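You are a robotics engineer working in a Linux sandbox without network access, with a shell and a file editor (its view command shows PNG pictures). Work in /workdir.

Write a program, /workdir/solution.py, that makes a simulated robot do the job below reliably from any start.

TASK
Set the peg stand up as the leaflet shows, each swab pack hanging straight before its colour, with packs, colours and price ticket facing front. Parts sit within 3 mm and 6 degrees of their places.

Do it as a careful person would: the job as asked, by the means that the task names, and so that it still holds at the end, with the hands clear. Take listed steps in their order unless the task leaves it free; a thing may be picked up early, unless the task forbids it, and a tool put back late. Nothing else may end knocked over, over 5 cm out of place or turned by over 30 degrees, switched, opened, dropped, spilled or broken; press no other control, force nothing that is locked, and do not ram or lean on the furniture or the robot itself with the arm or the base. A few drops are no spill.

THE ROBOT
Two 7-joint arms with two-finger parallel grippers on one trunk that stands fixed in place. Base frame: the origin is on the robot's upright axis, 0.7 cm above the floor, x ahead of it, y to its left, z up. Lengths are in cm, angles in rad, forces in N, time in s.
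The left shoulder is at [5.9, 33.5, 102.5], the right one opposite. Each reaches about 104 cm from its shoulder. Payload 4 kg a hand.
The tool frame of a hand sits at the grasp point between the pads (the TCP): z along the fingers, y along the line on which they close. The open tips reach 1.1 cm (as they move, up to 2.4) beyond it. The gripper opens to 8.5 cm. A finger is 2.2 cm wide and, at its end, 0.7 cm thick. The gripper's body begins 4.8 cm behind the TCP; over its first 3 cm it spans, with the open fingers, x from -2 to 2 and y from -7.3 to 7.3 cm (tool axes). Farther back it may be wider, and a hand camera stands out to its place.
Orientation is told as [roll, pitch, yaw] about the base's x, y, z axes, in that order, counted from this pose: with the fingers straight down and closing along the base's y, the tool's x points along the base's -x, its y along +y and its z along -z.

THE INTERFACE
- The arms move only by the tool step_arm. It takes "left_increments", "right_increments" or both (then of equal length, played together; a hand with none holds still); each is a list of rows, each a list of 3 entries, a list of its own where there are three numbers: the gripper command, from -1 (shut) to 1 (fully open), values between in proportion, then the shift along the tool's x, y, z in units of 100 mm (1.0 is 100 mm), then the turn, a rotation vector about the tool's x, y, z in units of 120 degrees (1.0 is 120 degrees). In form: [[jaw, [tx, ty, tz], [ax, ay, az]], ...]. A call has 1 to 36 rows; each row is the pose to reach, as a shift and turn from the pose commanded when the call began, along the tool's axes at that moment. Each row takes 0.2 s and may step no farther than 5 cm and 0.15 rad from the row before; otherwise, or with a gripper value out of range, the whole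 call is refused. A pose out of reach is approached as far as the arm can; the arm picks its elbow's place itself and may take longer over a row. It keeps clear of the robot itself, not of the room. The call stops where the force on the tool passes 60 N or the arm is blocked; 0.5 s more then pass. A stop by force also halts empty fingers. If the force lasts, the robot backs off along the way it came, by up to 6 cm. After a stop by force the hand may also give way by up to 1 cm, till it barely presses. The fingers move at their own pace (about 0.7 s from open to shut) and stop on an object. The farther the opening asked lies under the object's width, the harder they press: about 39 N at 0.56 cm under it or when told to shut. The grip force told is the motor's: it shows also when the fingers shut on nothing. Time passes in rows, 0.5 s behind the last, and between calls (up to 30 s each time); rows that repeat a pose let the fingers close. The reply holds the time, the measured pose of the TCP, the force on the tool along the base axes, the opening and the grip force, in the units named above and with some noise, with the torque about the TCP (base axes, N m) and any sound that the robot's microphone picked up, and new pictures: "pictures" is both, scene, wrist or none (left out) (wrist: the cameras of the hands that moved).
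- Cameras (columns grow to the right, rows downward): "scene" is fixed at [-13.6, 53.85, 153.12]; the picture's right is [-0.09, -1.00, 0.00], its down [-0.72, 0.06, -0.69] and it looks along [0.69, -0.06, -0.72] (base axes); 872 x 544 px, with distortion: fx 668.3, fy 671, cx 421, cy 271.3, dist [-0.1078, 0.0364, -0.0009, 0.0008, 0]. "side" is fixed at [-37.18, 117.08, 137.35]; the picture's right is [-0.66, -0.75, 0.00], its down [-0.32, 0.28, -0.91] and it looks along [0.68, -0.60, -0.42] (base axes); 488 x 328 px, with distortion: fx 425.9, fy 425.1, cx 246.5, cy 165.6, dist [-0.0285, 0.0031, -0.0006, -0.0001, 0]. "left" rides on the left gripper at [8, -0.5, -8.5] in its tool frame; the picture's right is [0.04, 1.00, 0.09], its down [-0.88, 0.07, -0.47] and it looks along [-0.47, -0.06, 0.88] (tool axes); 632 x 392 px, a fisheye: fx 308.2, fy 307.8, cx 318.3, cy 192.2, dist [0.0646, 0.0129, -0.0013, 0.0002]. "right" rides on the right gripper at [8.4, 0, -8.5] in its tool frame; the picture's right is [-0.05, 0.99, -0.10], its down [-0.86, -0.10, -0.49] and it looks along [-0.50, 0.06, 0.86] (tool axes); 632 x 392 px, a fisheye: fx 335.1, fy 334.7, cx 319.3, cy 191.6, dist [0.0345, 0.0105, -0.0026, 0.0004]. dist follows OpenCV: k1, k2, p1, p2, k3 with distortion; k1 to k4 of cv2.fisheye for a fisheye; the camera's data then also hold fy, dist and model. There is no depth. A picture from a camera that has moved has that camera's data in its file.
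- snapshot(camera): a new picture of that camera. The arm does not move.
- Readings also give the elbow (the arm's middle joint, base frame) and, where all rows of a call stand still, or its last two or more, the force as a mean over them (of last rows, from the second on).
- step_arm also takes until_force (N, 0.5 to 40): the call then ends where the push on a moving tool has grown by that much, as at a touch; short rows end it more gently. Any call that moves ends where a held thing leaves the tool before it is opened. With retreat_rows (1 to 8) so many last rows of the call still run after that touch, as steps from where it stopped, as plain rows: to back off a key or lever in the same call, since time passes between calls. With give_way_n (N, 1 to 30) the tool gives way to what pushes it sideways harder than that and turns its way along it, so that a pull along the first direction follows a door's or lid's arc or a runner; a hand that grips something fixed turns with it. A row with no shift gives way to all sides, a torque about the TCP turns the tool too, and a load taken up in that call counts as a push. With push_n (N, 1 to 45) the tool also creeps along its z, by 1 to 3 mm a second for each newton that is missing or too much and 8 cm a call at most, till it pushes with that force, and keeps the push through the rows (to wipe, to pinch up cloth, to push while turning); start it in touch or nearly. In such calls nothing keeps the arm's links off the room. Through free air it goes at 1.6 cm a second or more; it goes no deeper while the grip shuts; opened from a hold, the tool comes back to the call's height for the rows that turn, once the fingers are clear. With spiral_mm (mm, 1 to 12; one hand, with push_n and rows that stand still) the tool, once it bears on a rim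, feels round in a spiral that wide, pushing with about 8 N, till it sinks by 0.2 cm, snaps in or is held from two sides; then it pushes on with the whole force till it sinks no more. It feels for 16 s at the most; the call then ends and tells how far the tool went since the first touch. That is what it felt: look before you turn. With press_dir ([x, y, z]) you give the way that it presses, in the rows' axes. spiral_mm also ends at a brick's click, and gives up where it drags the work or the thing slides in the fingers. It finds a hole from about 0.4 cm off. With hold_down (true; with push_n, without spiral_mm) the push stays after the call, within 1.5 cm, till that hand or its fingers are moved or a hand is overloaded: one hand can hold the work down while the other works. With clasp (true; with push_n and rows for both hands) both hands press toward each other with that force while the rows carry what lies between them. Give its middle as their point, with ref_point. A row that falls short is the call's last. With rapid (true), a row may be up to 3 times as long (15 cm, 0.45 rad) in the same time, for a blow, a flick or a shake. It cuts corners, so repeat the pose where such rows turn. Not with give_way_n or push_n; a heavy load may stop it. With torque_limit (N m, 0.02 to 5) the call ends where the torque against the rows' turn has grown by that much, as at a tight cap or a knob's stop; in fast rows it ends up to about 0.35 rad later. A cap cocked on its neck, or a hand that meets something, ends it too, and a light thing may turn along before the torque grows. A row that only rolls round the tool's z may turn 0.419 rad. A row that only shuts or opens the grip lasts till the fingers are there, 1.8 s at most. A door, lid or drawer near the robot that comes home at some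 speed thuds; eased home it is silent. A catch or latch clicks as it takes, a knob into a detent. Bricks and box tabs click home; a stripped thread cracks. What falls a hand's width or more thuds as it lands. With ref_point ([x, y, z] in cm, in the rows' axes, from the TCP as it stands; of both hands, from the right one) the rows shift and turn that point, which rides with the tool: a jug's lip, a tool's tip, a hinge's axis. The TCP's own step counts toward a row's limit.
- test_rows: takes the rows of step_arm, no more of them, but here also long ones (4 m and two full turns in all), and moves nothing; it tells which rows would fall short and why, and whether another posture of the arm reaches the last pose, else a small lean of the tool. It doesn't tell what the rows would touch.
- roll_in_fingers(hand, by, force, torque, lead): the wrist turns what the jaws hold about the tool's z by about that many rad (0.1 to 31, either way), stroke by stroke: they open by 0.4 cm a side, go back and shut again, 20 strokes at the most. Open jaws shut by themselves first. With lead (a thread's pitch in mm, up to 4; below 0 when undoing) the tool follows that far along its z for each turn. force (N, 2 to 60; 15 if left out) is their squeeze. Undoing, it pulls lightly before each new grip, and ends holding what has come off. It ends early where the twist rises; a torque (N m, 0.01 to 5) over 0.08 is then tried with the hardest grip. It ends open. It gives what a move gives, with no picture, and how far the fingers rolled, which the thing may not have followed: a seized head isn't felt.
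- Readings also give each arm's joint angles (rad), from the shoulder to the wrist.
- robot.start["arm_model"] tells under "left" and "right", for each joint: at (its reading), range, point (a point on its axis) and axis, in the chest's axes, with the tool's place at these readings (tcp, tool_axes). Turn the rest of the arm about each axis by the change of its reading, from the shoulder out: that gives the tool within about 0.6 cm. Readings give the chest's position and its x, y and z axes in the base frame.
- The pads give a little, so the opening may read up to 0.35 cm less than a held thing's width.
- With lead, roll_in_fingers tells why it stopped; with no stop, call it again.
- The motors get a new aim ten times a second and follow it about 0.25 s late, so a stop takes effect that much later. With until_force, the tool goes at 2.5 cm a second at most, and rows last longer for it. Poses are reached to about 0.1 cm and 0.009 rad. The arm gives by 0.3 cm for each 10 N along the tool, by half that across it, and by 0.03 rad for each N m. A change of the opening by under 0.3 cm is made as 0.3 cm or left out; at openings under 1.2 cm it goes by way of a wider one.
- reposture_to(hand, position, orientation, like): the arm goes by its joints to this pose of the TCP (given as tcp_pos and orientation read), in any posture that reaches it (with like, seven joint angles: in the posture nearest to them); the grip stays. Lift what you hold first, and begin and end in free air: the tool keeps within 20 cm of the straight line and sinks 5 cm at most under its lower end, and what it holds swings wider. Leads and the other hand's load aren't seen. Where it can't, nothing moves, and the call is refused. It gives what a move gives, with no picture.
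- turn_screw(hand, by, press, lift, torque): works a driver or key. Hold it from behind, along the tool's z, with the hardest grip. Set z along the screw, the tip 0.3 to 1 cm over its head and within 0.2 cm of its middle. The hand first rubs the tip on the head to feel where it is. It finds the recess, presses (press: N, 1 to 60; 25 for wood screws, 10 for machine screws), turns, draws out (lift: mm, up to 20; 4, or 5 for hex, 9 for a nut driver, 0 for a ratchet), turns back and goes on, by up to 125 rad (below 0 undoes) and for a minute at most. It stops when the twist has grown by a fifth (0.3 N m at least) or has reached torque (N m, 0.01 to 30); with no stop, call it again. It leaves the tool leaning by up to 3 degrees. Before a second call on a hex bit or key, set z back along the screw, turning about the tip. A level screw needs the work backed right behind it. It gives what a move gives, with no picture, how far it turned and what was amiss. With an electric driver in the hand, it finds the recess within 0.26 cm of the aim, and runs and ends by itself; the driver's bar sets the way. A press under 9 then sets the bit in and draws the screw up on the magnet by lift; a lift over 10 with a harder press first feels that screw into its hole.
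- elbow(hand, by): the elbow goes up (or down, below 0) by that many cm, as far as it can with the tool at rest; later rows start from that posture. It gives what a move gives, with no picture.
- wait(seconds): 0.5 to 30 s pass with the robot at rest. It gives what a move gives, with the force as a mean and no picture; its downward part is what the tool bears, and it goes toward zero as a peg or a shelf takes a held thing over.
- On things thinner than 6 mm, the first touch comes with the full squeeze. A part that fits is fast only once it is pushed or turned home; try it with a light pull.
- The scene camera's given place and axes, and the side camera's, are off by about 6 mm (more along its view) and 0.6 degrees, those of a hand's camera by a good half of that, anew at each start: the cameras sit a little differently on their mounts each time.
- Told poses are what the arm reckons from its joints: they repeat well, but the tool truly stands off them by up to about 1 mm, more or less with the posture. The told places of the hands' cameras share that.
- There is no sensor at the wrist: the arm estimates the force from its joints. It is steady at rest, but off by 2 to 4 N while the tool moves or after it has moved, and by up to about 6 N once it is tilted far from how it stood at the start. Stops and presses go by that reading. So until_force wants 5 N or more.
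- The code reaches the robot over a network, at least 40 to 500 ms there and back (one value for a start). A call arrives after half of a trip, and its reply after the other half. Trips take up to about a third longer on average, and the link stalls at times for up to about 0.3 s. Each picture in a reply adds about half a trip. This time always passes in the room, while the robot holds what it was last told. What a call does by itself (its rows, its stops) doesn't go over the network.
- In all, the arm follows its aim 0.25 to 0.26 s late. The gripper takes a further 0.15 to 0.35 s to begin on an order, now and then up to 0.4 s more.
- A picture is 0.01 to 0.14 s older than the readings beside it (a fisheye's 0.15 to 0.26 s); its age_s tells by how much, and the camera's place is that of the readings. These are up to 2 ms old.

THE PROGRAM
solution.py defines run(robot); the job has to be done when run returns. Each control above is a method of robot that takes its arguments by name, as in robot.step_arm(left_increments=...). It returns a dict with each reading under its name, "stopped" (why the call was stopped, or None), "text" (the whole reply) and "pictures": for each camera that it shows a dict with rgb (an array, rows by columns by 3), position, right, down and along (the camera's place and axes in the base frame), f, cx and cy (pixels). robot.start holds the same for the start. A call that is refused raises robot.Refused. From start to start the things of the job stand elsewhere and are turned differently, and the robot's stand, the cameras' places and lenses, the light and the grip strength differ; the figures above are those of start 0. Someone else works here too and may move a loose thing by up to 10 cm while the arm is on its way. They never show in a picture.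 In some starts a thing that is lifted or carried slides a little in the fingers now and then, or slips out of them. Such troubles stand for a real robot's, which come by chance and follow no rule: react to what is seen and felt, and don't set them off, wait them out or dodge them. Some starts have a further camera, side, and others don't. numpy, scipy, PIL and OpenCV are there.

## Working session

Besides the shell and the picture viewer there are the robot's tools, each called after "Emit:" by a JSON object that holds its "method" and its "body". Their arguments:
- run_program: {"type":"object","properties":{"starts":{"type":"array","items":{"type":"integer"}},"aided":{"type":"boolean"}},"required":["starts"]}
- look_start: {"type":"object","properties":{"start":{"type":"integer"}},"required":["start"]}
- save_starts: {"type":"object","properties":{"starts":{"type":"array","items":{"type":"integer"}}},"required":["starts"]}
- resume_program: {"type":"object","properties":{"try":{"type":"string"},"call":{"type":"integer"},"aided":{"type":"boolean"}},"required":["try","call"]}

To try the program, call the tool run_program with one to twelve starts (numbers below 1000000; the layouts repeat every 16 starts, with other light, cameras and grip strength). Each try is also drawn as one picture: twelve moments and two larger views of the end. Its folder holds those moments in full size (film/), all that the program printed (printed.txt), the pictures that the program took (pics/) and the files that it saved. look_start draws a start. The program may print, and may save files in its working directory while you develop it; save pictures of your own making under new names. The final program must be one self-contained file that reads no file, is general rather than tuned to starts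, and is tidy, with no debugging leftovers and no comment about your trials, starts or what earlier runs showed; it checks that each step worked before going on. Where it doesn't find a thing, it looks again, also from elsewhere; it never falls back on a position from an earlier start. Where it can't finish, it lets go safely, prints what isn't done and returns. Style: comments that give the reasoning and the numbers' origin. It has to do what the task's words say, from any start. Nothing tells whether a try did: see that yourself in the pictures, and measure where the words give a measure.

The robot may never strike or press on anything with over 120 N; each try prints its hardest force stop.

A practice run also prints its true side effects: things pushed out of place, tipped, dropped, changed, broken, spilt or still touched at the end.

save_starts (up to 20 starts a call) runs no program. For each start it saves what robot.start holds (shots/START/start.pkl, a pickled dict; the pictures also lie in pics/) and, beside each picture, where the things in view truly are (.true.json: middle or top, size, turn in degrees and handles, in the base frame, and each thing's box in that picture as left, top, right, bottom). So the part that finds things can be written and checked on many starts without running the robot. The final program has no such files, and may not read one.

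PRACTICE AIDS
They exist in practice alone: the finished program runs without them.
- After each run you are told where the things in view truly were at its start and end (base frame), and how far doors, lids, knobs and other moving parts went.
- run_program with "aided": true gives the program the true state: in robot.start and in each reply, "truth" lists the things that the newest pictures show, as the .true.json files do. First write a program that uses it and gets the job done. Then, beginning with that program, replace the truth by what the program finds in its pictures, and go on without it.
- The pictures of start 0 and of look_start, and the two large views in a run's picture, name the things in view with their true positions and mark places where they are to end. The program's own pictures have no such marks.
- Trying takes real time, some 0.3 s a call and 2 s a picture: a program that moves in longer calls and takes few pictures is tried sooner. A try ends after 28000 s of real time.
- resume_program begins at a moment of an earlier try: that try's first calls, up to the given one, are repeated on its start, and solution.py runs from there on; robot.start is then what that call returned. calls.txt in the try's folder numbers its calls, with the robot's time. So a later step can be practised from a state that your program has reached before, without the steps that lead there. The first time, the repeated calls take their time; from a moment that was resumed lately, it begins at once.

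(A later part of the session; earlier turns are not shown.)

```bash
cd /workdir && cat src/e_bench.py
```

```text
# ---------------------------------------------------------------- looking and getting about

# Poses of the hand in the board's frame: place, the side that the camera is on, and the fingers'
# lean toward that side (degrees). The survey keeps 5 cm over the panel, the tallest part. The
# views of the foot differ in side and lean as much as they can, which shows how the camera sits.
SURVEY = (((-12, -15, 25), 180, 15), ((-36, -12, 25), 180, 15), ((-28, 11, 26), 90, 0),
          ((0, -2, 27), 90, 15), ((24, -6, 25), 90, 20), ((6, -14, 25), 0, 10))
FOOT_VIEWS = (((4, 0, 9), 0, -15), ((0, 0, 10), 0, 25), ((-2, 0, 10), 90, 10),
              ((0, 0, 10), 180, 25), ((-4, 0, 9), 180, -15))
OUTSKIRTS = (((38, 0, 25), 90, 30), ((12, 6, 27), 90, 25), ((-10, 8, 27), 90, 25), ((-38, 20, 26), 120, 15), ((-54, 10, 25), 150, 15), ((-56, -10, 25), 180, 15))
BENCH_EDGE = -19.5
AREA = np.array([(-70, -22), (50, 30)])     # where parts may be: the bench, as far back as the leaflet


def hand_pose(place, side, lean):
    side, lean = level(np.radians(side)), np.radians(lean)
    return frame(place, side * np.sin(lean) - Z * np.cos(lean), side)


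class Thing:
    """A part at a pose."""

    def __init__(self, part, T, merit=1.0):
        self.part, self.pose, self.merit = part, T, merit
        self.place = self.grasp = None      # once on the stand: where it belongs, how it was held

    @property
    def middle(self):
        return apply(self.pose, self.part.middle)

    @property
    def solid(self):
        return self.part.solid.at(self.pose)


class Bench:
    """What is known of the workplace, and the ways to look at it and to move over it."""

    def __init__(self, robot):
        self.robot, self.arm, self.helper = robot, Arm(robot, "left"), Arm(robot, "right")
        self.mount, self.palette = np.eye(4), USUAL_PALETTE
        self.lens = inv(self.arm.tool) @ View(robot.start["pictures"]["left"]).told
        self.board, self.kit = None, Kit(0.97)
        self.loose, self.built = [], []
        self.guest = NO_BOXES               # the right hand, while it is over the board
        self.fell = {}                      # the parts that fell, with their x axes as they did
        self.load = None                    # the Thing in the hand, with its pose in the tool frame

    def obstacles(self, *but):
        things = [thing.solid for thing in self.loose + self.built if thing not in but]
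        return sum(things, self.kit.fittings.at(self.board) + self.guest)

    def floor(self, points):
        return self.board[2, 3] + self.kit.floor(apply(inv(self.board), points))

    def body(self):
        """The hand with what it holds, in the tool frame."""
        return hand_boxes(self.arm.opening) + (self.load.solid if self.load else NO_BOXES)

    def room(self, poses):
        """The least room that the hand and its load have at these poses."""
        body, around = self.body(), self.obstacles() + (self.kit.leaflet + self.kit.ground).at(self.board)
        return min(body.at(T).gap(around) for T in poses)

    def way_over(self, goal, height, round_front=False):
        """The poses of a way to over the goal, with all of the hand and its load above this height."""
        arm, corners = self.arm, self.body().corners()
        height -= min((corners @ T[2, :3]).min() for T in arm.swing(arm.aim, goal))
        stops = [arm.within_reach(shift(z=max(height - T[2, 3], 0)) @ T) for T in (arm.aim, goal)]
        if round_front:
            along, back = self.board[:3, :2].T
            stops.insert(1, arm.within_reach(pose((stops[0] - stops[1])[:3, 3] @ along * along - 4 * back) @ stops[1]))
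        return sum(map(arm.swing, stops, stops[1:]), between(arm.aim, stops[0], ROW_STEP, ROW_ANGLE))

    def low_ways(self, goal):
        """The direct way if it is short. A load is also carried low and round the stand rather
        than over it; from 7 cm on it clears the hooks and the ticket wherever they are."""
        if norm(goal[:3, 3] - self.arm.aim[:3, 3]) < 30:
            yield self.arm.swing(self.arm.aim, goal)
        for height, round_front in itertools.product((7, 11, 15) if self.load else (), (False, True)):
            way = self.way_over(goal, self.board[2, 3] + height, round_front)
            yield way + between(way[-1], goal, ROW_STEP, ROW_ANGLE)

    def go(self, goal):
        """Go to a pose in free air: by a low way if one is clear, else over the top of everything,
        which is safe even if something has been moved meanwhile."""
        arm = self.arm
        wanted, strain = arm.posture(goal)
        if wanted is None or self.room([goal]) < -0.3:
            raise Failed("a pose is out of reach or taken up")
        ends = [(T[:3, 3], self.room([T]) - 0.3) for T in (arm.aim, goal)]

        def clear(way):
            """Whether there are 2.5 cm of room, or near the ends about as much as there."""
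            return all(self.room([T]) > min(2.5, *(room + 0.15 * norm(T[:3, 3] - end) for end, room in ends)) for T in way)

        for way in self.low_ways(goal) if arm.strain(arm.joints) < max(2, strain + 1) else ():
            if clear(way) and all(arm.posture(T)[1] < max(3, strain + 1) for T in way[::3]):
                self.load and log("low way", len(way), max(T[2, 3] for T in way) - self.board[2, 3])  #dev
                arm.follow(*way, goal)
                if arm.is_at(goal) and arm.strain(arm.joints) < strain + 2:
                    return
                break
        way = self.way_over(goal, self.obstacles().corners()[:, 2].max() + 3.5)
        arm.follow(*way)
        # Left to itself the arm drifts toward its joints' ends; set it right while up here.
        over = way[-1]
        posture = arm.posture(over, like=wanted)[0]
        if posture is not None and (not arm.is_at(over) or abs(arm.joints - posture).max() > 0.7):
            arm.reposture(over, posture)
        if not arm.is_at(over) and not clear(between(arm.aim, goal, ROW_STEP, ROW_ANGLE)):
            log("short", (inv(self.board) @ over)[:3, 3], (inv(over) @ arm.tool)[:3, 3], rotvec(inv(over) @ arm.tool), arm.joints, posture)  #dev
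            raise Failed("the arm did not get over its goal")
        arm.follow(goal, goal)
        if not arm.is_at(goal):
            raise Failed("the arm fell short of its goal")

    # -- pictures

    def look(self):
        picture = self.robot.snapshot(camera="left")["pictures"]["left"]
        return View(picture, self.arm.tool, self.arm.opening).correct(self.mount, self.palette)

    def tour(self, poses):
        """Pictures from those of the poses that can be reached, each raised till it has room."""
        views = []
        for T in poses:
            for up in range(0, 20, 3):
                goal = self.arm.within_reach(shift(z=up) @ T)
                if self.room([goal]) > 3 and self.arm.posture(goal)[1] < 3:
                    with contextlib.suppress(Failed):
                        self.go(goal)
                    if self.arm.stopped:
                        raise Failed(f"the arm {self.arm.stopped}")
                    views.append(self.look())
                    break
        return views

    def viewpoint(self, target, direction, distance):
        """A handy pose with the camera that way from the target, as near as there is room for."""
        outward = np.degrees(heading(target - self.arm.shoulder))
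        options = []
        for far, side, lean in itertools.product((0, 4, 9, 15), range(-120, 121, 30), (-15, 0, 15, 30, 45)):
            T = hand_pose((0, 0, 0), outward + side, lean)
            T[:3, 3] = target + (distance + far) * unit(direction) - (T @ self.lens)[:3, 3]
            # The target shows best a little above the picture's middle, clear of the fingers.
            across, down, _ = unit(apply(inv(T @ self.lens), target))
            if abs(across) < 0.55 and abs(down + 0.08) < 0.25:
                cost = (self.arm.posture(T)[1] + far / 6 + across ** 2 + 8 * (down + 0.08) ** 2
                        + 0.15 * norm(rotvec(inv(T) @ self.arm.tool)))
                options.append((cost, T))
        for cost, T in sorted(options, key=cost_of):
            if cost < 6 and self.room([T, shift(z=8) @ T]) > 3 and np.allclose(self.arm.within_reach(T), T):
                return T
        return None

    def look_at(self, target, directions, distance):
        views = []
        for direction in directions:
            T = self.viewpoint(target, direction, distance)
            views += self.tour([] if T is None else [T])
        return views

    # -- the board and the camera

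    def fit_foot(self, views, reaches, rise):
        """Fit the foot's pose, the kit's scale and the camera's mount to all the views at once."""
        def board(x):
            return self.board @ shift(*x[:3]) @ turn(x[3] * Z)

        x, share = fit(self.kit.foot, views, lambda x: board(x) @ np.diag([1 + x[4]] * 3 + [1]),
                       (3, 3, rise, 0.06, 0.03) + (0.4,) * 3 + (0.007,) * 3, reaches,
                       sum((thing.solid for thing in self.loose), NO_BOXES), lambda x: nudge(x[5:]))
        self.board, self.kit, self.mount = board(x), Kit(self.kit.scale * (1 + x[4])), nudge(x[5:])
        log("foot", x, share, self.kit.scale, self.board[:3, 3], np.degrees(heading(self.board[:3, 0])))  #dev
        return share

    def find_board(self):
        """Find the board roughly from the fixed cameras, then exactly from above, and its parts."""
        pictures = [View(picture) for picture in self.robot.start["pictures"].values()]
        heights = self.arm.shoulder[2] - np.arange(20, 42, 2)
        for _ in range(3):
            self.board = rough_boards(pictures, self.arm.shoulder, heights)[0]
            views = self.tour([self.board @ hand_pose(*view) for view in SURVEY])
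            if views and self.fit_foot(views, (30, 22, 15, 10, 6, 4, 3, 2), 2) > 0.5:
                break
            pictures += views
            self.kit, self.mount = Kit(0.97), np.eye(4)
        else:
            raise Failed("the stand's foot was not found")
        self.take_colours(views)
        self.take_stock(views)
        views += self.tour([self.board @ hand_pose(*view) for view in FOOT_VIEWS])
        self.fit_foot(views, (14, 9, 6, 4, 3, 2), 2)
        if self.touch_foot():
            self.fit_foot(views, (14, 9, 6, 4, 3, 2), 0.01)

    def take_colours(self, views):
        """See how the camera shows the board's white label, the board and the bench."""
        def seen(*corners):
            """The colours in this area, and their usual ratios where the picture isn't burnt out."""
            points = plane(self.board, *self.kit.scale * np.linspace(*corners, 20).T).reshape(-1, 3)
            colours = 1 + np.concatenate([sample(view.rgb, view.pixels(points))[view.paint_at("brown", points)[:, 1] > 0.9]
                                          for view in views])
            sound = colours[colours.max(1) <= max(245, np.quantile(colours.max(1), 0.1))]
            return colours, np.median(sound / sound.sum(1, keepdims=True), 0)

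        areas = (((-5, -12.8), (5, -11.4)), ((-33, -11), (33, -8)), ((-42, -17), (-38, 17)))
        # Between its letters the label is brightest; the level is read from the darkest channel.
        self.palette = np.float32([ratios * np.quantile(colours[:, ratios.argmin()], 0.85) / ratios.min()
                                   for colours, ratios in itertools.starmap(seen, areas)])
        for view in views:
            view.correct(self.mount, self.palette)

    def touch_foot(self):
        """Feel the foot's height: pictures can hardly tell it from the camera's shift along its view."""
        arm = self.arm
        touch = self.board @ hand_pose((FOOT_TOP * self.kit.scale + tip_reach(0)) * Z, 90, 0)
        self.go(shift(z=6) @ touch)
        arm.grip(0)
        self.arm.follow(shift(z=1.2) @ touch)
        felt = not arm.line(shift(z=-0.9) @ touch, step=0.1, until_force=6)
        log("touch", felt, arm.tool[2, 3] - touch[2, 3], arm.force)  #dev
        if felt:
            self.board = shift(z=arm.tool[2, 3] - touch[2, 3]) @ self.board
        self.arm.follow(shift(z=6) @ touch)
        arm.grip(FULL_OPENING)
        return felt

    # -- the parts

    def sightings(self, part, views, area, fallen=None):
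        """Things that may be such a part, standing, or else fallen over and lying about that high."""
        stances, height = [stance for stance, _ in part.stances], part.stances[0][1]
        rise, tilt, reaches = 0, 0, (8, 5, 3, 2)
        doubt = (0.5, 0.5, 0.05, 0.02, 0.005, 0.1)
        if part.kind == "hook":             # it may rest askew across an edge
            rise, doubt = 0.5, (0.5,) * 3 + (0.06,) * 3
        if fallen:                          # a flat part's outline is the same either face up
            leaning = np.arccos(min(fallen / part.focus[2], 0.9)) if fallen > 4 else QUARTER
            stances, height = [shift(z=fallen) @ turn(-leaning * X) @ pose(-part.focus)], fallen
            rise, tilt, reaches, doubt = 1, 0.4, (22, 16, 12) + reaches, (1,) * 3 + (0.3,) * 3
        cell, square = 0.4, fallen and part.kind == "panel"
        grid = plane(np.eye(4), *(np.arange(*ends, cell) for ends in area.T))
        grid[..., 2] = self.kit.floor(grid) + height
        found = spots("striped" if square else part.paint, views, apply(self.board, grid), (5 if square else 0.6) / cell,
                      (0, 2) if part.kind == "hook" else (0,))      # upright, its block is higher
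        elsewhere = self.kit.leaflet.grown(1) + Boxes.spanning((-200, 200, -200, BENCH_EDGE, -50, 50))
        for spot in found[~elsewhere.at(self.board).hold(found)][:9 if part.kind == "hook" else 3]:
            showing = [view for view in views if view.paint_at(part.paint, spot[None])[0, 1] > 0.5]
            nearest = sorted(showing, key=lambda view: norm(view.camera[:3, 3] - spot))[:4]
            poses = []
            for stance in stances:
                least = 0 if fallen else apply(stance, part.focus)[2] - 0.4 * rise
                poses.extend(search(part, nearest, pose(spot - height * Z) @ stance, rise, tilt,
                                    lambda points: self.floor(points) + least))

            def fitted(starts):
                return [refine(part, nearest, T, self.obstacles(), doubt, part.focus * bool(fallen), reaches) for T in starts]

            fits = fitted(np.array(poses)[np.argsort(-cover(part, nearest, np.array(poses)))[:6]])
            # The panel's tilt is settled first, then its top, which only the notches tell.
            for spins in ([0.22 * (a * X + b * Z) for a in (-1, 0, 1) for b in (-1, 0, 1)],
                          [i * QUARTER * Y for i in range(4)]) if square else ():
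                T = max(fits, key=share_of)[0]
                fits = [max(fitted(T @ turn(spin, part.middle) for spin in spins), key=share_of)]
            for T, share in fits:
                thing = Thing(part, T, share ** 2 * cover(part, nearest, T[None])[0])
                thing.dev = share, nearest  #dev
                yield thing

    def find(self, part, views, area):
        """Bring the list of loose things up to date for this part in this area of the board's frame."""
        def in_area(thing):
            place = apply(inv(self.board), thing.middle)[:2]
            return ((place > area[0] - 1) & (place < area[1] + 1)).all()

        def likely(things):
            """Those that fit well enough, but not the panel's stripes, which look like packs."""
            stand = sum((thing.solid.grown(0.7) for thing in self.built), NO_BOXES)
            return [thing for thing in things if thing.merit > 0.06 and in_area(thing)
                    and not stand.hold(thing.middle[None])]

        def facing(T):
            """A flat part's print tells its front, and a ticket's top; face down, a fallen ticket
            is taken to have turned as little as it can have."""
            return frontness(part, views, T) + 0.7 * T[:3, 0] @ self.fell.get(part.name, 0 * X)

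        self.loose = [thing for thing in self.loose if thing.part.name != part.name or not in_area(thing)]
        found = likely(self.sightings(part, views, area))
        if part.kind != "hook" and (part.name in self.fell or all(thing.merit < 0.15 for thing in found)):
            for height in (0.3, 1.6, 3.2, 5.5) + (8.5, 11.5) * (part.kind == "pack"):
                found += likely(self.sightings(part, views, area, height))
        for thing in sorted(found, key=lambda thing: -thing.merit):
            if all(thing.solid.gap(other.solid) > -0.2 and norm(thing.middle - other.middle) > 0.6 * part.size.max()
                   for other in self.loose if other.part.name == part.name):
                if part.kind != "hook":
                    flips = (0 * Z, Z) + (X, Y) * int(part.kind == "ticket" and abs(thing.pose[2, 2]) < 0.9)
                    thing.pose = max((thing.pose @ turn(np.pi * axis, part.middle) for axis in flips), key=facing)
                self.loose.append(thing)
                report(self, "found", thing, thing.dev[1], thing.dev[0], sorted([round(float(t.merit), 2) for t in found])[::-1][:3])  #dev
                if part.kind != "hook":     # there is only one of each other part
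                    break

    def take_stock(self, views):
        kit, done = self.kit, [thing.part.name for thing in self.built]
        self.loose = []
        for part in (kit.panel, *kit.packs.values(), kit.ticket, kit.hook):
            if done.count(part.name) < (len(NOTCHES) if part is kit.hook else 1):
                self.find(part, views, AREA)

    def inspect(self, thing, again=True):
        """Look closely from three sides for a part where it was last seen, and round about.

        Gives the nearest such thing that is there now, or None.
        """
        part = self.kit.named(thing.part.name)
        if part.kind == "hook" or thing.pose[2, 2] < 0.7:
            across, target = level(heading(thing.middle - self.arm.shoulder) + QUARTER), thing.middle
        else:
            across, target = thing.pose[:3, 1], apply(thing.pose, 0.7 * part.size[2] * Z)
        across = across * np.sign(across @ ((self.arm.tool @ self.lens)[:3, 3] - target))
        views = self.look_at(target, [Z + 0.5 * across, Z, Z - 0.5 * across],
                             max(16 + part.size[2] * (0.5 + 0.25 * abs(thing.pose[2, 1])), 20))
        if len(views) < 2:
            raise Failed("there is no room to look at it")
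        reach = 9 + part.size.max() / 2
        self.find(part, views, (apply(inv(self.board), target)[:2] + [[-reach], [reach]]).clip(*AREA))

        def moved(other):
            return norm((other.middle - target)[:2])

        thing = min((other for other in self.loose if other.part is part and moved(other) < reach + 2),
                    key=lambda other: (other.merit < 0.1, moved(other)), default=None)
        if thing and thing.merit > 0.12:
            self.kit.keep_leaflet_behind(apply(inv(self.board), thing.solid.corners()))
        return self.inspect(thing, False) if thing and again and moved(thing) > 4 else thing
```

```bash
cd /workdir && cat src/b_models.py src/c_find.py src/c_fit.py
```

```text
# ---------------------------------------------------------------- the kit
# Sizes are measured on the kit at full size; a kit may be some percent smaller throughout.
# A part's frame has its origin amid its underside, its front toward -y and z up. The board's
# frame is that of the foot, which lies between stops amid the board.

FOOT_TOP, BOARD_THICKNESS = 2.6, 0.9
PANEL_Y, TICKET_Y = 3.5, -4.8           # the middles of the two slots
NOTCHES, NOTCH_WIDTH = (-6.6, 0.0, 6.6), 2.1
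NOTCH_FLOOR, HOOK_SLOT = 17.4, 1.8      # over the panel's and the hook's underside
PEG = np.array([(0, -0.94, 0.9), (0, -5.87, 1.33)])     # root and tip
PEG_RADIUS, PACK_HOLE = 0.24, 9.9
COLOURS = ("blue", "green", "orange")
QUARTER = np.pi / 2


class Part:
    """A thing made of boxes in one or more paints, with points along its edges.

    stances are the turns in which it may rest, each with the height at which its paint shows best.
    """

    def __init__(self, name, scale, step, bevel, stances=(), peg=False, clear=(), bare=0, **spans):
        self.name, self.kind, self.paint = name, name.split()[-1], next(iter(spans))
        painted = {paint: Boxes.spanning(*np.multiply(s, scale)) for paint, s in spans.items()}
        self.boxes = self.solid = sum(painted.values(), Boxes.spanning(*np.multiply(clear, scale)))
        edges = [(point - bevel * faces.sum(0), along, faces, bevel, paint)
                 for paint in painted for point, along, faces in painted[paint].edges(step)]
        if peg:
            root, tip = PEG * scale
            edges += [(p, side * (tip - root) / 13, side * np.array([X, Z]), PEG_RADIUS * scale, "steel")
                      for p in np.linspace(root, tip, 14)[1:-1] for side in (-1, 1)]
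            edges += [(tip + PEG_RADIUS * side, 2 * PEG_RADIUS * np.cross(side, Y), np.array([side, -Y]), 0, "steel")
                      for side in (X, -X, Z, -Z)]
            self.solid += Boxes(frame((root + tip) / 2, tip - root, X),
                                [PEG_RADIUS] * 2 + [norm(tip - root) / 2])
        self.points, self.along, self.faces, self.radius, self.paints = map(np.array, zip(*edges))
        self.bare = self.points[:, 2] >= bare * scale
        self.size = np.ptp(self.boxes.corners(), axis=0)
        self.middle = Z * self.size[2] / 2
        self.focus = self.middle + Z * bare * scale / 2
        self.stances = [(self.resting(turn(spin)), height * scale) for spin, height in stances]

    def resting(self, spin):
        """The pose with this turn, the focus over the origin and the lowest corner level with it."""
        T = spin @ pose(-self.focus)
        return shift(z=-self.solid.at(T).corners()[:, 2].min()) @ T

    def outline(self, eye):
        """Points on the outlines seen from there, their lines, their ways outward, their paints."""
        sight = eye - self.points
        peg = (self.paints == "steel") & (self.radius > 0)
        outward = unit(np.cross(self.along, sight))
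        outward[~peg & ((outward * self.faces.sum(1)).sum(1) < 0)] *= -1
        points = self.points + outward * self.radius[:, None]
        seen = peg | ((self.faces @ sight[..., None] > 0).sum((1, 2)) == 1)
        # An edge counts only if the line of sight grazes it and meets the part nowhere else.
        grazed = self.points + (0.02 + np.sqrt(2) * self.radius[:, None]) * outward
        seen &= ~self.boxes.hide(2 * grazed - eye, eye)
        return points[seen], self.along[seen], outward[seen], self.paints[seen]


class Kit:
    """The parts, and the fittings of the board, at one scale."""

    def __init__(self, scale):
        self.scale = scale
        on_top = (FOOT_TOP, FOOT_TOP + 0.01)
        self.foot = Part("foot", scale, 0.9, 0, brown=[(-10.93, 10.93, -5.93, 5.93, 0, FOOT_TOP)],
                         slot=[(-9.55, 9.55, PANEL_Y - 0.45, PANEL_Y + 0.45, *on_top),
                               (-6.05, 6.05, TICKET_Y - 0.2, TICKET_Y + 0.2, *on_top)])
        teeth = np.r_[-9.5, np.add.outer(NOTCHES, (-NOTCH_WIDTH / 2, NOTCH_WIDTH / 2)).ravel(), 9.5].reshape(-1, 2)
        self.panel = Part("panel", scale, 0.5, 0.1, [(0 * X, 16.5)], bare=3,
                          white=[(-9.5, 9.5, -0.4, 0.4, 0, NOTCH_FLOOR)]
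                          + [(*x, -0.4, 0.4, NOTCH_FLOOR, 19) for x in teeth])
        self.hook = Part("hook", scale, 0.35, 0.17, peg=True,
                         stances=[(QUARTER * v, 1.4) for v in (0 * X, Y, -Y, -X, 2 * X)],
                         black=[(-1, 1, -0.94, 0.94, HOOK_SLOT, 3.8), (-1, 1, 0.44, 0.94, 0, HOOK_SLOT),
                                (-1, 1, -0.94, -0.44, 0, HOOK_SLOT)])
        self.packs = {colour: Part(colour + " pack", scale, 0.4, 0.03, [(0 * X, 9.7)], bare=8.6,
                                   clear=[(-2.2, 2.2, -1.5, -0.1, 0.4, 8.2)],
                                   **{colour: [(-2.73, 2.73, -0.1, 0.1, 0, 11.06)]}) for colour in COLOURS}
        self.ticket = Part("ticket", scale, 0.4, 0.05, [(0 * X, 2.8)], bare=1.5,
                           yellow=[(-6, 6, -0.15, 0.15, 0, 4)])
        # Middle, half size and height of: the racks of panel and ticket, the hooks' rail, the
        # packs' holders and the stops round the foot.
        fittings = [(-25, 9.5, 10.3, 1.15, 2), (-25, 2, 6.8, 0.95, 1.2), (-25, -5, 8.5, 0.4, 2.6),
                    (19, 6.8, 3.6, 1.55, 2), (19, -8.2, 3.6, 1.55, 2), (30.5, -0.7, 3.6, 1.55, 2),
                    (0, 0, 11.9, 6.9, 0.7)]
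        self.fittings = self.foot.boxes + Boxes.spanning(
            *scale * np.array([(x - a, x + a, y - b, y + b, 0, h) for x, y, a, b, h in fittings]))
        # Behind the board stands the leaflet, leaning back by 20 degrees.
        self.leaflet = Boxes.spanning((-20, 50, 0, 9, 0, 29)).at(shift(y=19) @ turn(-0.35 * X))
        self.ground = Boxes.spanning(scale * np.array([-37, 37, -14, 14, -5, 0]),
                                     (-200, 200, -30, 200, -50, -BOARD_THICKNESS * scale))

    def named(self, name):
        return next(part for part in (self.panel, self.hook, self.ticket, *self.packs.values()) if part.name == name)

    def keep_leaflet_behind(self, points):
        """The leaflet's place is a safe guess, which gives way to what is seen to lie there."""
        local = apply(inv(self.leaflet.poses[0]), points[points[:, 0] > -15])
        self.leaflet.poses = self.leaflet.poses @ shift(y=np.max(local[:, 1] + self.leaflet.halves[0, 1] + 1, initial=0))

    def floor(self, points):
        """The height of the bench, the board or the foot under these points of the board's frame."""
        x, y = abs(np.moveaxis(points, -1, 0)[:2]) / self.scale
        return self.scale * (FOOT_TOP * ((x < 11) & (y < 6)) - BOARD_THICKNESS * ((x > 37) | (y > 14)))


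def cover(part, views, poses):
    """For each pose: how much more of the part's paints lies just inside its edges than outside."""
    scores = []
    for paint in sorted(set(part.paints)):
        some = np.flatnonzero((part.paints == paint) & part.bare)
        some = some[np.linspace(0, len(some) - 1, min(len(some), 36)).astype(int)]
        outward = part.faces[some].sum(1)
        inset = np.minimum(0.3, part.size / 2) * (paint != "steel")
        probes = np.r_[part.points[some] - inset * outward, part.points[some] + 0.7 * outward]
        points = (probes @ poses[:, :3, :3].swapaxes(1, 2) + poses[:, None, :3, 3])
        sums = sum(view.paint_at(paint, points) for view in views).reshape(len(poses), 2, -1, 2).sum(2)
        inside, outside = (sums[..., 0] / (sums[..., 1] + 0.3 * len(some))).T
        scores.append(inside - outside)
    return np.mean(scores, 0)


def spots(paint, views, points, radius, rises):
    """The grid points round which, at one of these rises, all views show the paint for so many
    cells but no farther; the clearest come first."""
    def agreement(rise):
        like, seen = np.moveaxis([view.paint_at(paint, points + rise * Z) for view in views], -1, 0)
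        return (np.sqrt(like).sum(0) / (seen.sum(0) + 0.3)) ** 2 * (seen.sum(0) > 1.5)

    agreed = np.max([agreement(rise) for rise in rises], 0)
    blob = ndimage.gaussian_filter(agreed, radius, mode="constant") - ndimage.gaussian_filter(agreed, 4.2 * radius)
    peaks = (blob == ndimage.maximum_filter(blob, int(5 * radius))) & (blob > max(0.02, blob.max() / 5))
    return points[peaks][np.argsort(-blob[peaks])]


def search(part, views, T, rise, tilt, lowest):
    """The best covered poses near T, turned any way about the vertical: three distinct ones.

    A climb starts from each of many headings and takes ever smaller random steps, of which it
    keeps the best. The worse climbs drop out on the way, and so do those that meet a better one.
    rise and tilt tell how free the part is that way, lowest(points) how low its focus may be.
    """
    random = np.random.default_rng(0)
    T = T @ pose(part.focus)
    poses = np.array([turn(a * Z, T[:3, 3]) for a in np.radians(np.arange(0, 360, 8))]) @ T
    for wide, keep, apart in ((0.6, 45, 0), (0.45, 45, 0), (0.3, 25, 0.03), (0.25, 12, 0.08), (0.2, 7, 0.15),
                              (0.15, 4, 0.25), (0.1, 3, 0.3), (0.1, 3, 0.3), (0.05, 3, 0.3)):
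        tries = np.repeat(poses, 20, 0)
        noise = wide * random.normal(size=(len(tries), 7)) * (np.arange(len(tries)) % 20 > 0)[:, None]
        tries[:, :3, :3] = Rotation.from_rotvec(noise[:, 3:6] * (tilt, tilt, 0.2)).as_matrix() @ tries[:, :3, :3]
        tries[:, :3, 3] += noise[:, :3] * (1, 1, rise) + noise[:, 6:] * tries[:, :3, 0] * (part.size[0] / 2 - 1)
        tries[:, 2, 3] = np.maximum(tries[:, 2, 3], lowest(tries[:, :3, 3]))
        score = cover(part, views, tries @ pose(-part.focus)).reshape(-1, 20)
        best = 20 * np.arange(len(poses)) + score.argmax(1)
        poses = tries[best[np.argsort(-score.max(1))]]
        axes = poses[:, :3, :3].reshape(-1, 9)
        poses = poses[~np.tril(axes @ axes.T > 1 + 2 * np.cos(apart), -1).any(1)][:keep]
    return poses @ pose(-part.focus)


def refine(part, views, T, others, doubt, about=(0, 0, 0), reaches=(8, 5, 3, 2)):
    """T fitted to the part's outlines, and the share of them that fits."""
    def place(x):
        return T @ pose(x[:3]) @ turn(x[3:], about)

    x, share = fit(part, views, place, doubt, reaches, others)
    return place(x), share


def share_of(fitted):
    return fitted[1]


def frontness(part, views, T):
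    """Above zero if the flat part at T has its front forward: backs are plain, fronts are not."""
    wide, _, high = part.size
    plain = 0.018 if part.kind == "pack" else 0.04      # between the spreads of tint on either face
    votes = [], []
    for view in views:
        aside = unit(apply(inv(T), view.camera[:3, 3]) - part.middle)[1]
        # The print lies over the middle. A fallen part's back has to be plain under it too.
        band = np.linspace(0.32 if aside > 0 and abs(T[2, 2]) < 0.9 else 0.55, 0.68, 5)
        face = plane(T @ turn(QUARTER * X), np.linspace(-0.35, 0.35, 40) * wide, band * high)
        pixels = view.pixels(face)
        clear = view.shows(pixels) & ~view.fingers.hide(face.reshape(-1, 3), view.camera[:3, 3]).reshape(5, -1)
        if abs(aside) > 0.25 and clear.mean() > 0.4:
            busy = tints(sample(view.rgb, pixels)[clear])[:, 0].std()
            votes[int(aside > 0)].append(np.log(busy / plain))
    return np.mean(votes[0] or 0) - np.mean(votes[1] or 0)


def stripes(views, T, scale):
    """The colours under the notches of the panel at T, from left to right."""
    def likeness_under(x, colour):
        points = apply(T, scale * np.linspace((x, -0.4, 5), (x, -0.4, 12), 8))
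        return sum(view.paint_at(colour, points)[:, 0].sum() for view in views)

    return max(itertools.permutations(COLOURS), key=lambda order: sum(map(likeness_under, NOTCHES, order)))


def trace(part, T, view, reach, others):
    """Look for the part's outline up to reach pixels to either side of where it is expected.

    Gives the outline's points that were found, the normals there, the pixels at which they were
    found, their weights, and the weight of all the points that should have shown.
    """
    eye = view.camera[:3, 3]
    points, along, outward, paints = part.outline(apply(inv(T), eye))
    pixels, ahead, beside = (view.pixels(apply(T, points + 0.01 * d)) for d in (0, along, outward))
    clear = view.shows(pixels) & ~(others + view.fingers).hide(apply(T, points), eye)
    if not clear.any():
        return points[clear], pixels[clear], pixels[clear], np.zeros(0), 0
    tangent = unit(ahead - pixels)
    normal = tangent[:, ::-1] * (1, -1)
    normal *= np.sign((normal * (beside - pixels)).sum(1, keepdims=True))
    steps = np.arange(-reach - 2, reach + 2.1, 0.5)
    lines = pixels[:, None] + normal[:, None] * steps[:, None]
    colour = np.sqrt(sum(sample(view.rgb, lines + k * tangent[:, None]) for k in (-1, 0, 1)) / 3)
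    like = np.zeros(lines.shape[:2])
    for paint in set(paints):
        like[paints == paint] = sample(view.likeness(paint), lines[paints == paint])
    # An outline is a step in colour (over 2 px) at which the part's paint ends (over 4 px).
    step = norm(colour[:, 6:-2] - colour[:, 2:-6], axis=2) * view.shows(lines[:, 4:-4])
    ends = (like[:, :-8] - like[:, 8:]).clip(0, 0.5)
    peak = (step[:, 1:-1] >= step[:, :-2]) & (step[:, 1:-1] > step[:, 2:])
    merit = (np.minimum(step, 3) * ends * np.exp(-(steps[4:-4] / reach) ** 2))[:, 1:-1] * peak
    rows, best = np.arange(len(points)), merit.argmax(1) + 1
    before, at, after = (step[rows, best + k] for k in (-1, 0, 1))
    offset = steps[best + 4] + 0.25 * (after - before) / np.maximum(2 * at - before - after, 1e-6)
    found = clear & (merit.max(1) > 0.03)
    # Points along some 30 px of an edge err alike, so together they count as one.
    weights = (norm(ahead - pixels, axis=1) / 0.01 / 30).clip(0.03, 0.5)
    pixels += normal * offset[:, None]
    return points[found], normal[found], pixels[found], weights[found], weights[clear].sum()


def fit(part, views, place, doubt, reaches, others=NO_BOXES, mount=None):
    """Fit the numbers x of the pose place(x) to the part's outlines in the views.

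    x starts at zero, give or take doubt. With mount(x) the camera's mount is fitted too. Gives x
    and the share of the outline that lies within about 1.2 px of an edge in the pictures.
    """
    # A last, hidden number tells by how many pixels blur and bevels widen or narrow the part.
    x, doubt = np.zeros(len(doubt) + 1), np.r_[doubt, 0.5]

    def errors(x):
        T, out = place(x[:-1]), []
        for view, (points, normal, pixels, *_) in zip(views, traces):
            if mount:
                view.camera = view.told @ mount(x[:-1])
            out.append(((view.pixels(apply(T, points)) - pixels) * normal).sum(1))
        return np.concatenate(out) + x[-1]

    for reach in reaches:
        traces = [trace(part, place(x[:-1]), view, reach, others) for view in views]
        weights = np.concatenate([traced[3] for traced in traces])
        slopes = np.array([errors(x + d) - errors(x) for d in 1e-5 * np.eye(len(x))]) / 1e-5
        for spread in np.maximum(reach * np.array([0.5, 0.3, 0.2, 0.15, 0.15]), 0.4):
            error = errors(x)
            weighted = slopes * weights / (spread ** 2 + error ** 2)    # Cauchy's: drops outliers
            x = x - np.linalg.solve(weighted @ slopes.T + np.diag(doubt ** -2),
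                                    weighted @ error + x / doubt ** 2)
        error = errors(x)
    fit.bias = x[-1]  #dev
    return x[:-1], weights @ (1 / (1 + (error / 1.2) ** 2)) / max(sum(traced[4] for traced in traces), 1)
```

```bash
cd /workdir && cat src/c_vision.py src/z_dev.py; sed -n 228,252p src/f_job.py; cat tmp/dv.py tmp/t28.py tmp/t31.py
```

```text
# ---------------------------------------------------------------- pictures

USUAL_PALETTE = np.float32([(200, 200, 200), (158, 140, 112), (118, 142, 138)])


def sample(image, pixels):
    """The image's values at these pixels (..., 2)."""
    flat = pixels.reshape(len(pixels), -1, 2).astype(np.float32)
    values = cv2.remap(image, flat, None, cv2.INTER_LINEAR)
    return values.reshape(pixels.shape[:-1] + image.shape[2:])


class View:
    """A picture with its lens and the camera's pose; a hand's picture also has the tool's."""

    def __init__(self, picture, tool=None, opening=None):
        self.rgb = cv2.GaussianBlur(np.asarray(picture["rgb"], np.float32), (0, 0), 0.7)
        left, _, right = np.linalg.svd(np.c_[picture["right"], picture["down"], picture["along"]])
        self.told = pose(picture["position"], left @ right)
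        self.focal = np.array([picture["f"], picture.get("fy", picture["f"])])
        self.centre = np.array([picture["cx"], picture["cy"]])
        self.dist = np.array(picture.get("dist", np.zeros(5)))
        self.fisheye = picture.get("model") == "fisheye"
        self.tool = tool
        self.fingers = NO_BOXES if tool is None else finger_boxes(opening).at(tool)
        self.correct(np.eye(4), USUAL_PALETTE)

    def correct(self, mount, palette):
        """Take in how the camera truly sits, and how it shows white paper, the board and the bench."""
        self.camera, self.palette, self.maps = self.told @ mount, palette, {}
        self.white = palette[0]  #dev
        return self

    def lens(self, points):
        """The pixels of points that are given in the camera's frame."""
        x, y, z = np.moveaxis(points, -1, 0)
        k = self.dist
        if self.fisheye:
            r = np.hypot(x, y) + 1e-9
            t = np.minimum(np.arctan2(r, z), 1.5)
            gain = t * (1 + t * t * (k[0] + t * t * (k[1] + t * t * (k[2] + t * t * k[3])))) / r
            flat = x * gain, y * gain
        else:
            x, y = x / np.maximum(z, 1), y / np.maximum(z, 1)
            r2 = np.minimum(x * x + y * y, 1.5)     # the polynomial holds only over the picture
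            gain = 1 + r2 * (k[0] + r2 * (k[1] + r2 * k[4])) + 2 * (k[2] * y + k[3] * x)
            flat = x * gain + k[3] * r2, y * gain + k[2] * r2
        return np.stack(flat, -1) * self.focal + self.centre

    def pixels(self, points):
        return self.lens(apply(inv(self.camera), points))

    def shows(self, pixels, border=3):
        size = np.array(self.rgb.shape[1::-1])
        return ((pixels > border) & (pixels < size - 1 - border)).all(-1)

    def likeness(self, paint):
        if paint not in self.maps:
            self.maps[paint] = likeness(self.rgb, self.palette, paint).astype(np.float32)
        return self.maps[paint]

    def paint_at(self, paint, points):
        """Two numbers for each point: its likeness to the paint and 1, or zeros if it is unseen."""
        if (paint, "seen") not in self.maps:
            seen = np.ones(self.rgb.shape[:2], np.float32)
            for corners in self.pixels(self.fingers.corners()).reshape(-1, 8, 2):
                cv2.fillConvexPoly(seen, cv2.convexHull(corners.astype(np.int32)), 0)
            self.maps[paint, "seen"] = np.dstack([self.likeness(paint) * seen, seen])
        return sample(self.maps[paint, "seen"], self.pixels(points))


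def plane(T, xs, ys):
    """The points of a grid in T's x-y plane, as rows (y) by columns (x)."""
    x, y = np.meshgrid(xs, ys)
    return apply(T, np.stack([x, y, 0 * x], -1))


def tints(rgb):
    """Logarithms of red over green and of green over blue: shade and exposure drop out."""
    logs = np.log(rgb + 6)
    return logs[..., :2] - logs[..., 1:]


def likeness(rgb, palette, paint):
    """How much these colours look like a paint (about 0 to 1).

    The limits lie between the tints measured on the parts and on what is round them: wood at
    (0.10, 0.21), the foot at (0.30, 0.14), the bench at (-0.18, 0.03), all greys near zero.
    """
    def ramp(value, none, full):
        return ((value - none) / (full - none)).clip(0, 1)

    def tinge(grey):
        """How far the tints are from this grey; board and bench count as 0.22, however pale."""
        off, backdrops = tints(rgb) - grey, tints(palette[1:]) - grey
        return np.maximum(0.8 * norm(off, axis=-1), 0.22 * (off @ backdrops.T / (backdrops ** 2).sum(1)).max(-1))

    rgb, palette = rgb * 200 / palette[0], palette * 200 / palette[0]
    red, yellow = np.moveaxis(tints(rgb), -1, 0)
    light = np.log((rgb.mean(-1) + 6) / 160)        # zero for the wood
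    return {
        "brown": lambda: -np.log(rgb[..., 1] + 10),
        "slot": lambda: -np.log(rgb[..., 0] + 10),
        "white": lambda: ramp(tinge((-0.015, -0.025)), 0.17, 0.05) * ramp(light, -1.3, -0.4),
        "striped": lambda: np.max([likeness(rgb, palette, one) for one in ("white",) + COLOURS], 0),
        "steel": lambda: ramp(tinge((-0.015, -0.025)), 0.17, 0.05) * ramp(light, -1.2, -0.5),
        # Deep shade takes on the tint of what lights it, so the darker, the more tinge is allowed.
        "black": lambda: ramp(light, 0.15, -0.55) * ramp(
            tinge((-0.02, -0.07)) + 0.3 * (light + 0.75).clip(-0.7, 0), 0.17, 0.08),
        "blue": lambda: ramp(yellow, -0.1, -0.35) * ramp(red, -0.05, -0.25),
        "green": lambda: ramp(yellow - red, 0.35, 0.8) * ramp(red, -0.1, -0.3),
        "orange": lambda: ramp(yellow + red, 0.55, 1.0) * ramp(red, 0.2, 0.35),
        "yellow": lambda: ramp(yellow - 1.5 * red, 0.12, 0.5) * ramp(abs(red - 0.11), 0.28, 0.17),
    }[paint]()


def rough_boards(views, shoulder, heights):
    """Likely poses of the board, best first: a dark red foot amid pale wood on a green bench.

    Each picture is laid flat at each height and correlated with that pattern of tints, which a
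    colour cast doesn't change. The pictures agree only at the true height.
    """
    cell = 1.5
    grid = np.arange(-110, 110, cell)
    x, y = abs(np.array(np.meshgrid(np.arange(-28, 29) * cell, np.arange(-12, 13) * cell)))
    wood, foot = (x < 35.5) & (y < 13.5), (x < 10.6) & (y < 5.8)
    pattern = np.float32([(-0.25, 0.15), (0.18, 0.40), (0.50, 0.20)])[wood * 1 + foot]
    pattern -= pattern.mean((0, 1))
    found = []
    for z in heights:
        flat = pose((*shoulder[:2], z))
        layers = []
        for view in views:
            pixels = view.pixels(plane(flat, grid, grid))
            tint = tints(cv2.blur(view.rgb, (5, 5)))
            layers.append(sample((tint - np.median(tint, (0, 1))).clip(-0.7, 0.7), pixels))
        merged = np.mean(layers, 0)
        for yaw in np.radians(np.arange(0, 180, 3)):
            turned = sample(merged, (plane(turn(yaw * Z), grid, grid)[..., :2] - grid[0]) / cell)
            score = cv2.matchTemplate(turned, pattern, cv2.TM_CCORR)
            _, best, _, (col, row) = cv2.minMaxLoc(score)
            T = flat @ turn(yaw * Z) @ shift(grid[col + 28], grid[row + 12])
            # The pattern is the same both ways round; the stand's front is toward the robot.
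            found.append((best, T if apply(inv(T), shoulder)[1] < 0 else T @ turn(np.pi * Z)))
    return [T for _, T in sorted(found, key=lambda f: -f[0])]


import pickle, time, traceback, os, inspect as _insp
np.set_printoptions(precision=3,suppress=True,linewidth=220)
_D=dict(n=0,t=0,pics=[],truth={},k=0,out=None)
def log(*a):
    if _D['out'] is None: _D['out']=open('dbg.txt','w')
    print('[%d %.0fs]'%(_D['n'],_D['t']),*[round(float(x),3) if isinstance(x,(float,np.floating)) else x for x in a],file=_D['out'],flush=True)
class Rec:
    def __init__(s,r): s._r=r; s.start=r.start; s.Refused=r.Refused
    def __getattr__(s,name):
        f=getattr(s._r,name)
        def call(**k):
            _D['n']+=1
            try: d=f(**k)
            except s.Refused as e: log('   REFUSED',name,str(e)[:300]); raise
            _D['t']=d.get('time_s',_D['t'])
            if name=='snapshot':
                a=_D['job'].arm; _D['truth']=d.get('truth',[])
                _D['pics'].append(dict(tag='/'.join(x.function for x in _insp.stack(0)[2:6]),n=_D['n'],pic=d['pictures'][k['camera']],tool=a.tool,w=a.opening,truth=d.get('truth',[])))
            else:
                extra=[l for l in d['text'].split('\n') if not l.startswith(('left','right','time_s','chest'))]
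                if d['stopped'] or extra: log('   >>',str(d['stopped'])[:50 if 'changed by as' in str(d['stopped']) else 200],[l[:150] for l in extra if str(d['stopped'])[:20] not in l])
            return d
        return call
def _crop(v,part,T,centre,half):
    c=v.pixels(apply(T,centre)[None])[0]; k=160/half
    A=np.array([[k,0,k*(half-c[0])],[0,k,k*(half-c[1])]]); im=cv2.warpAffine((255*(v.rgb*200/v.white/255).clip(0,1)**.7).astype(np.uint8)[:,:,::-1],A,(320,320),flags=cv2.INTER_CUBIC)
    P=apply(T,part.outline(apply(inv(T),v.camera[:3,3]))[0]); P=P[~v.fingers.hide(P,v.camera[:3,3])]
    for p in v.pixels(P): cv2.circle(im,tuple(np.int32((A@np.r_[p,1])*16).tolist()),16,(255,0,255) if 'green' in part.name else (0,255,0),-1,cv2.LINE_AA,4)
    return im
def report(job,tag,thing,views,*more):
    T=thing.pose; C=thing.part.solid.corners(); c=(C.min(0)+C.max(0))/2 if "pack" not in thing.part.name else np.array([0,-.7,5.6])*job.kit.scale; mid=apply(T,c); key=thing.part.name.split()[0]
    tr=[t for t in _D['truth'] if key in t['name'].split()]; e=''
    if tr:
        t=min(tr,key=lambda t:norm(t['centre']-mid)); e='ERR %s yaw %.0f/%s tilt %.0f/%s'%(((mid-t['centre'])@job.board[:3,:3]).round(2),np.degrees(heading(T[:3,0])),t.get('yaw'),np.degrees(np.arccos(T[2,2].clip(-1,1))),t.get('tilt'))
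    L=inv(job.board)@T; log('#%d'%_D['k'],tag,thing.part.name,'m%.2f'%thing.merit,L[:3,3].round(2),np.degrees(rotvec(L)).round(1),*more,e)
    for v in views[:3]:
        px=v.pixels(apply(T,C)).clip(0,(632,392)); im=_crop(v,thing.part,T,c,np.clip(abs(px-v.pixels(mid[None])).max()*1.15,30,200))
        cv2.putText(im,'%d %s'%(_D['k'],tag),(3,14),0,.5,(0,255,255),1,cv2.LINE_AA); _D.setdefault('crops',[]).append((_D['k'],tag,thing.part.name,cv2.imencode('.jpg',im)[1]))
    _D['k']+=1
def checkpoint(job,name):
    r=job.robot; job.robot=job.arm.robot=job.helper.robot=None
    for t in job.loose+job.built: t.__dict__.pop('dev',None)
    def flat(t): return None if t is None else (t.part.name,t.pose,t.merit)
    st={k:v for k,v in job.__dict__.items() if k not in('arm','helper','guest','kit','loose','built','load','grasp')}
    pickle.dump((st,job.arm.__dict__,job.kit.scale,[flat(t) for t in job.loose],[flat(t) for t in job.built],flat(job.load),_D['n']),open('cp_%s.pkl'%name,'wb'))
    job.robot=job.arm.robot=job.helper.robot=r; log('CHECKPOINT',name,'cpu %.0f'%time.process_time())
def restore(path,robot):
    st,arm,k,loose,built,load,n=pickle.load(open(path,'rb')); job=Job.__new__(Job); job.__dict__.update(st); job.arm=Arm.__new__(Arm); job.arm.__dict__.update(arm); job.kit=Kit(k)
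    mk=lambda t:t and Thing(job.kit.named(t[0]),*t[1:]); job.loose=[mk(t) for t in loose]; job.built=[mk(t) for t in built]; job.load=mk(load); job.robot=job.arm.robot=robot; _D['n']=n
    return job
_run=run
def run(robot):
    robot=Rec(robot)
    try: _run(robot); _D['job'].look(); log('END')
    except Exception: log(traceback.format_exc()); raise
    finally:
        pickle.dump(_D['pics'],open('log.pkl','wb')); pickle.dump(_D.get('crops',[]),open('crops.pkl','wb')); checkpoint(_D['job'],'end')
if RESUME.startswith('drop'):
    _todo=RESUME.split(':')[1].split(','); _play=Arm.play; _S={}
    def _dplay(arm,poses,**o):
        job=_D['job']; name=job.load and job.load.part.name.split()[0]
        if arm is job.arm and name in _todo and not job.grasp.rough and not o and any(x.function=='go' for x in _insp.stack(0)):
            rng=_S.setdefault('rng',np.random.default_rng(int(abs(arm.tool[0,3])*1000)))
            n=_S.setdefault('left',int(rng.uniform(.1,1)*len(poses))+1); _S['left']-=len(poses)
            if n<=len(poses):
                del _S['left']; _todo.remove(name)
                if not _play(arm,poses[:n]): return False
                log('DROPPED',name,n,len(poses),apply(inv(job.board),job.held().pose[:3,3])); j=arm.jaw
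                arm.jaw=2*(arm.opening+1.5)/8.5-1; _play(arm,[arm.aim]*3); arm.jaw=j; _play(arm,[arm.aim]*2); arm.stopped='dropped it (dev)'; return False
        return _play(arm,poses,**o)
    Arm.play=_dplay
if 'quit' in RESUME: STEPS=STEPS[:int(RESUME[-1])]
        if hanging and part.kind in ("hook", "pack"):
            guesses += [(pose(-down * view.tool[2, :3]) @ self.load.pose, 0.09) for down in (0.5, 1, 1.5, 2)]
        if part.kind == "pack":
            guesses += [(turn(angle * Y) @ self.load.pose, 0.12) for angle in (-0.3, -0.15, 0.15, 0.3, 0.45)]
        if self.grasp.rough and part.kind == "panel":
            guesses += [(self.gripped @ turn(droop * X, (part.size[2] - 0.7) * Z), 0.05) for droop in np.arange(-2, 2, 0.08)]
        found = []
        for start, handicap in guesses:
            x, share = fit(part, [view], lambda x: view.tool @ nudge(x) @ start,
                           (0.2, 0.05, 0.2, 0.003, 0.05, 0.003), (16, 12, 8, 5, 3, 2), self.obstacles())
            found.append(Thing(part, nudge(x) @ start, share - handicap))
        best = max(found, key=lambda thing: thing.merit)
        D = best.pose @ self.grasp.pose  #dev
        report(self, "load", Thing(part, view.tool @ best.pose, best.merit), [view], D[:3, 3].round(2), np.degrees(rotvec(D)).round(1), found.index(best), self.arm.opening)  #dev
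        if best.merit < 0.15 or self.empty():
            raise Failed("it is not in the fingers as it was taken")
        self.load.pose, self.load.merit = best.pose, best.merit
        return view

    def holding(self, T):
        """The tool's pose with the load at T."""
        return T @ inv(self.load.pose)

    def held(self):
        """The load as it stands in the base frame."""
import sys; sys.path.insert(0,'/workdir/tmp')
from lib import *; import pickle,time
np.set_printoptions(precision=2,suppress=True,linewidth=200)
cal=pickle.load(open('/workdir/tmp/cal.pkl','rb'))
def load(s):
    L=pickle.load(open(f'/workdir/runs/005_start{s}/log.pkl','rb')); B,k,M=cal[s]; T={}
    for e in L:
        for t in e['truth']:
            if 'foot_top_z' in t: T[(t['name'],tuple(np.round(np.array(t['centre'])/1.5)) if t['name']=='peg hook' else 0)]=t
    return L,B,k,M,list(T.values())
def tpose(t,k):
    T=pose(np.r_[t['centre'][:2],t['foot_top_z'][0]])@turn(np.radians(t['yaw'])*Z)
    if t['name']=='peg hook': T=T@shift(y=2.5*k)
    if 'pack' in t['name']: T=T@shift(y=.7*k)
    return T
def views(L,B,k,M):
    V=[View(e['pic'],e['tool'],e['w']).correct(M,(200,)*3) for e in L]
    P=plane(B,np.arange(-5,5,.2)*k,np.arange(-12.8,-11.4,.2)*k).reshape(-1,3)
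    lab=np.concatenate([sample(v.rgb,v.pixels(P)) for v in V[:4]]); w=np.median(lab[lab[:,2]>np.quantile(lab[:,2],.6)],0)
    return [v.correct(M,w) for v in V]
def tile(ims,cols,out):
    ims=list(ims)
    while len(ims)%cols: ims.append(ims[0]*0)
    cv2.imwrite(out,np.vstack([np.hstack(ims[i:i+cols]) for i in range(0,len(ims),cols)]))
def crop(v,part,Ts,half=50,k=4,cols=((0,255,0),(0,0,255),(255,255,0)),centre=None):
    c=v.pixels(apply(Ts[0],part.solid.corners().mean(0) if centre is None else centre)[None])[0]
    A=np.array([[k,0,k*(half-c[0])],[0,k,k*(half-c[1])]]); im=cv2.warpAffine((255*(v.rgb*200/v.white/255).clip(0,1)**.7).astype(np.uint8)[:,:,::-1],A,(2*half*k,)*2,flags=cv2.INTER_CUBIC)
    for T,col in zip(Ts,cols):
        P=part.outline(apply(inv(T),v.camera[:3,3]))[0]
        for p in v.pixels(apply(T,P)): cv2.circle(im,tuple(np.int32((A@np.r_[p,1])*16)),20,col,-1,cv2.LINE_AA,4)
    return im
def runlog(name,cp='end'):
    d='/workdir/runs/'+name; st,arm,k,loose,built,ld,n=pickle.load(open(d+'/cp_%s.pkl'%cp,'rb')); L=pickle.load(open(d+'/log.pkl','rb'))
    for e in L: e['v']=View(e['pic'],e['tool'],e['w']).correct(st['mount'],st['palette'] if 'palette' in st else USUAL_PALETTE*np.float32(st['white'])/200)
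    st.update(k=k,loose=loose,built=built); return st,L
def show(v): return (255*(v.rgb*200/v.white/255).clip(0,1)**.7).astype(np.uint8)[:,:,::-1].copy()
from dv import *
st,L=runlog(sys.argv[1]); a,b=map(int,sys.argv[2:4]); E=[e for e in L if a<=e['n']<=b]; print([e['n'] for e in E])
tile([show(e['v']) for e in E][:6],3,'a.jpg')
from dv import *
import lib
class R: pass
def job(run):
    r=R(); r.start=pickle.load(open('/workdir/shots/%d/start.pkl'%(int(run.split('start')[1])%16),'rb'))
    J=restore('/workdir/runs/%s/cp_end.pkl'%run,r); J.helper=Arm(r,'right'); J.arm=Arm(r,'left'); J.guest=NO_BOXES; J.fell={}; lib.log=lambda *a:print(*a); return J
if __name__=='__main__':
  for run in ('015_start3','016_start9'):
    J=job(run); st,L=runlog(run); p=J.kit.packs['orange']
    if run=='015_start3': E=[e for e in L if 268<=e['n']<=274]; J.find(p,[e['v'] for e in E],np.array([[5,-5],[27,17]]))
    th=[t for t in J.loose if t.part.name==p.name][-1]; t=time.time()
    print(J.way_up(th,th.pose)[0],[(w@J.board[:3,:3],(inv(J.board)@T)[:3,2:].T) for T,w in itertools.islice(J.drags(th),1)],time.time()-t)
  k=J.kit.scale; J.loose=[]
  for p in (p,J.kit.ticket):
    t=time.time(); out=[]
    for f in flat_grasps(p,k)[::1 if p.kind=='ticket' else 5]:
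        J.grasp=f; out.append(min([m[0] for g in grasps(p,k)[::3] for h in helper_grasps(p,k) if h.hand().gap(f.hand()+g.hand())>.4 for m in J.meetings(h,g)]+[9]))
    print(np.array(out),time.time()-t)
```

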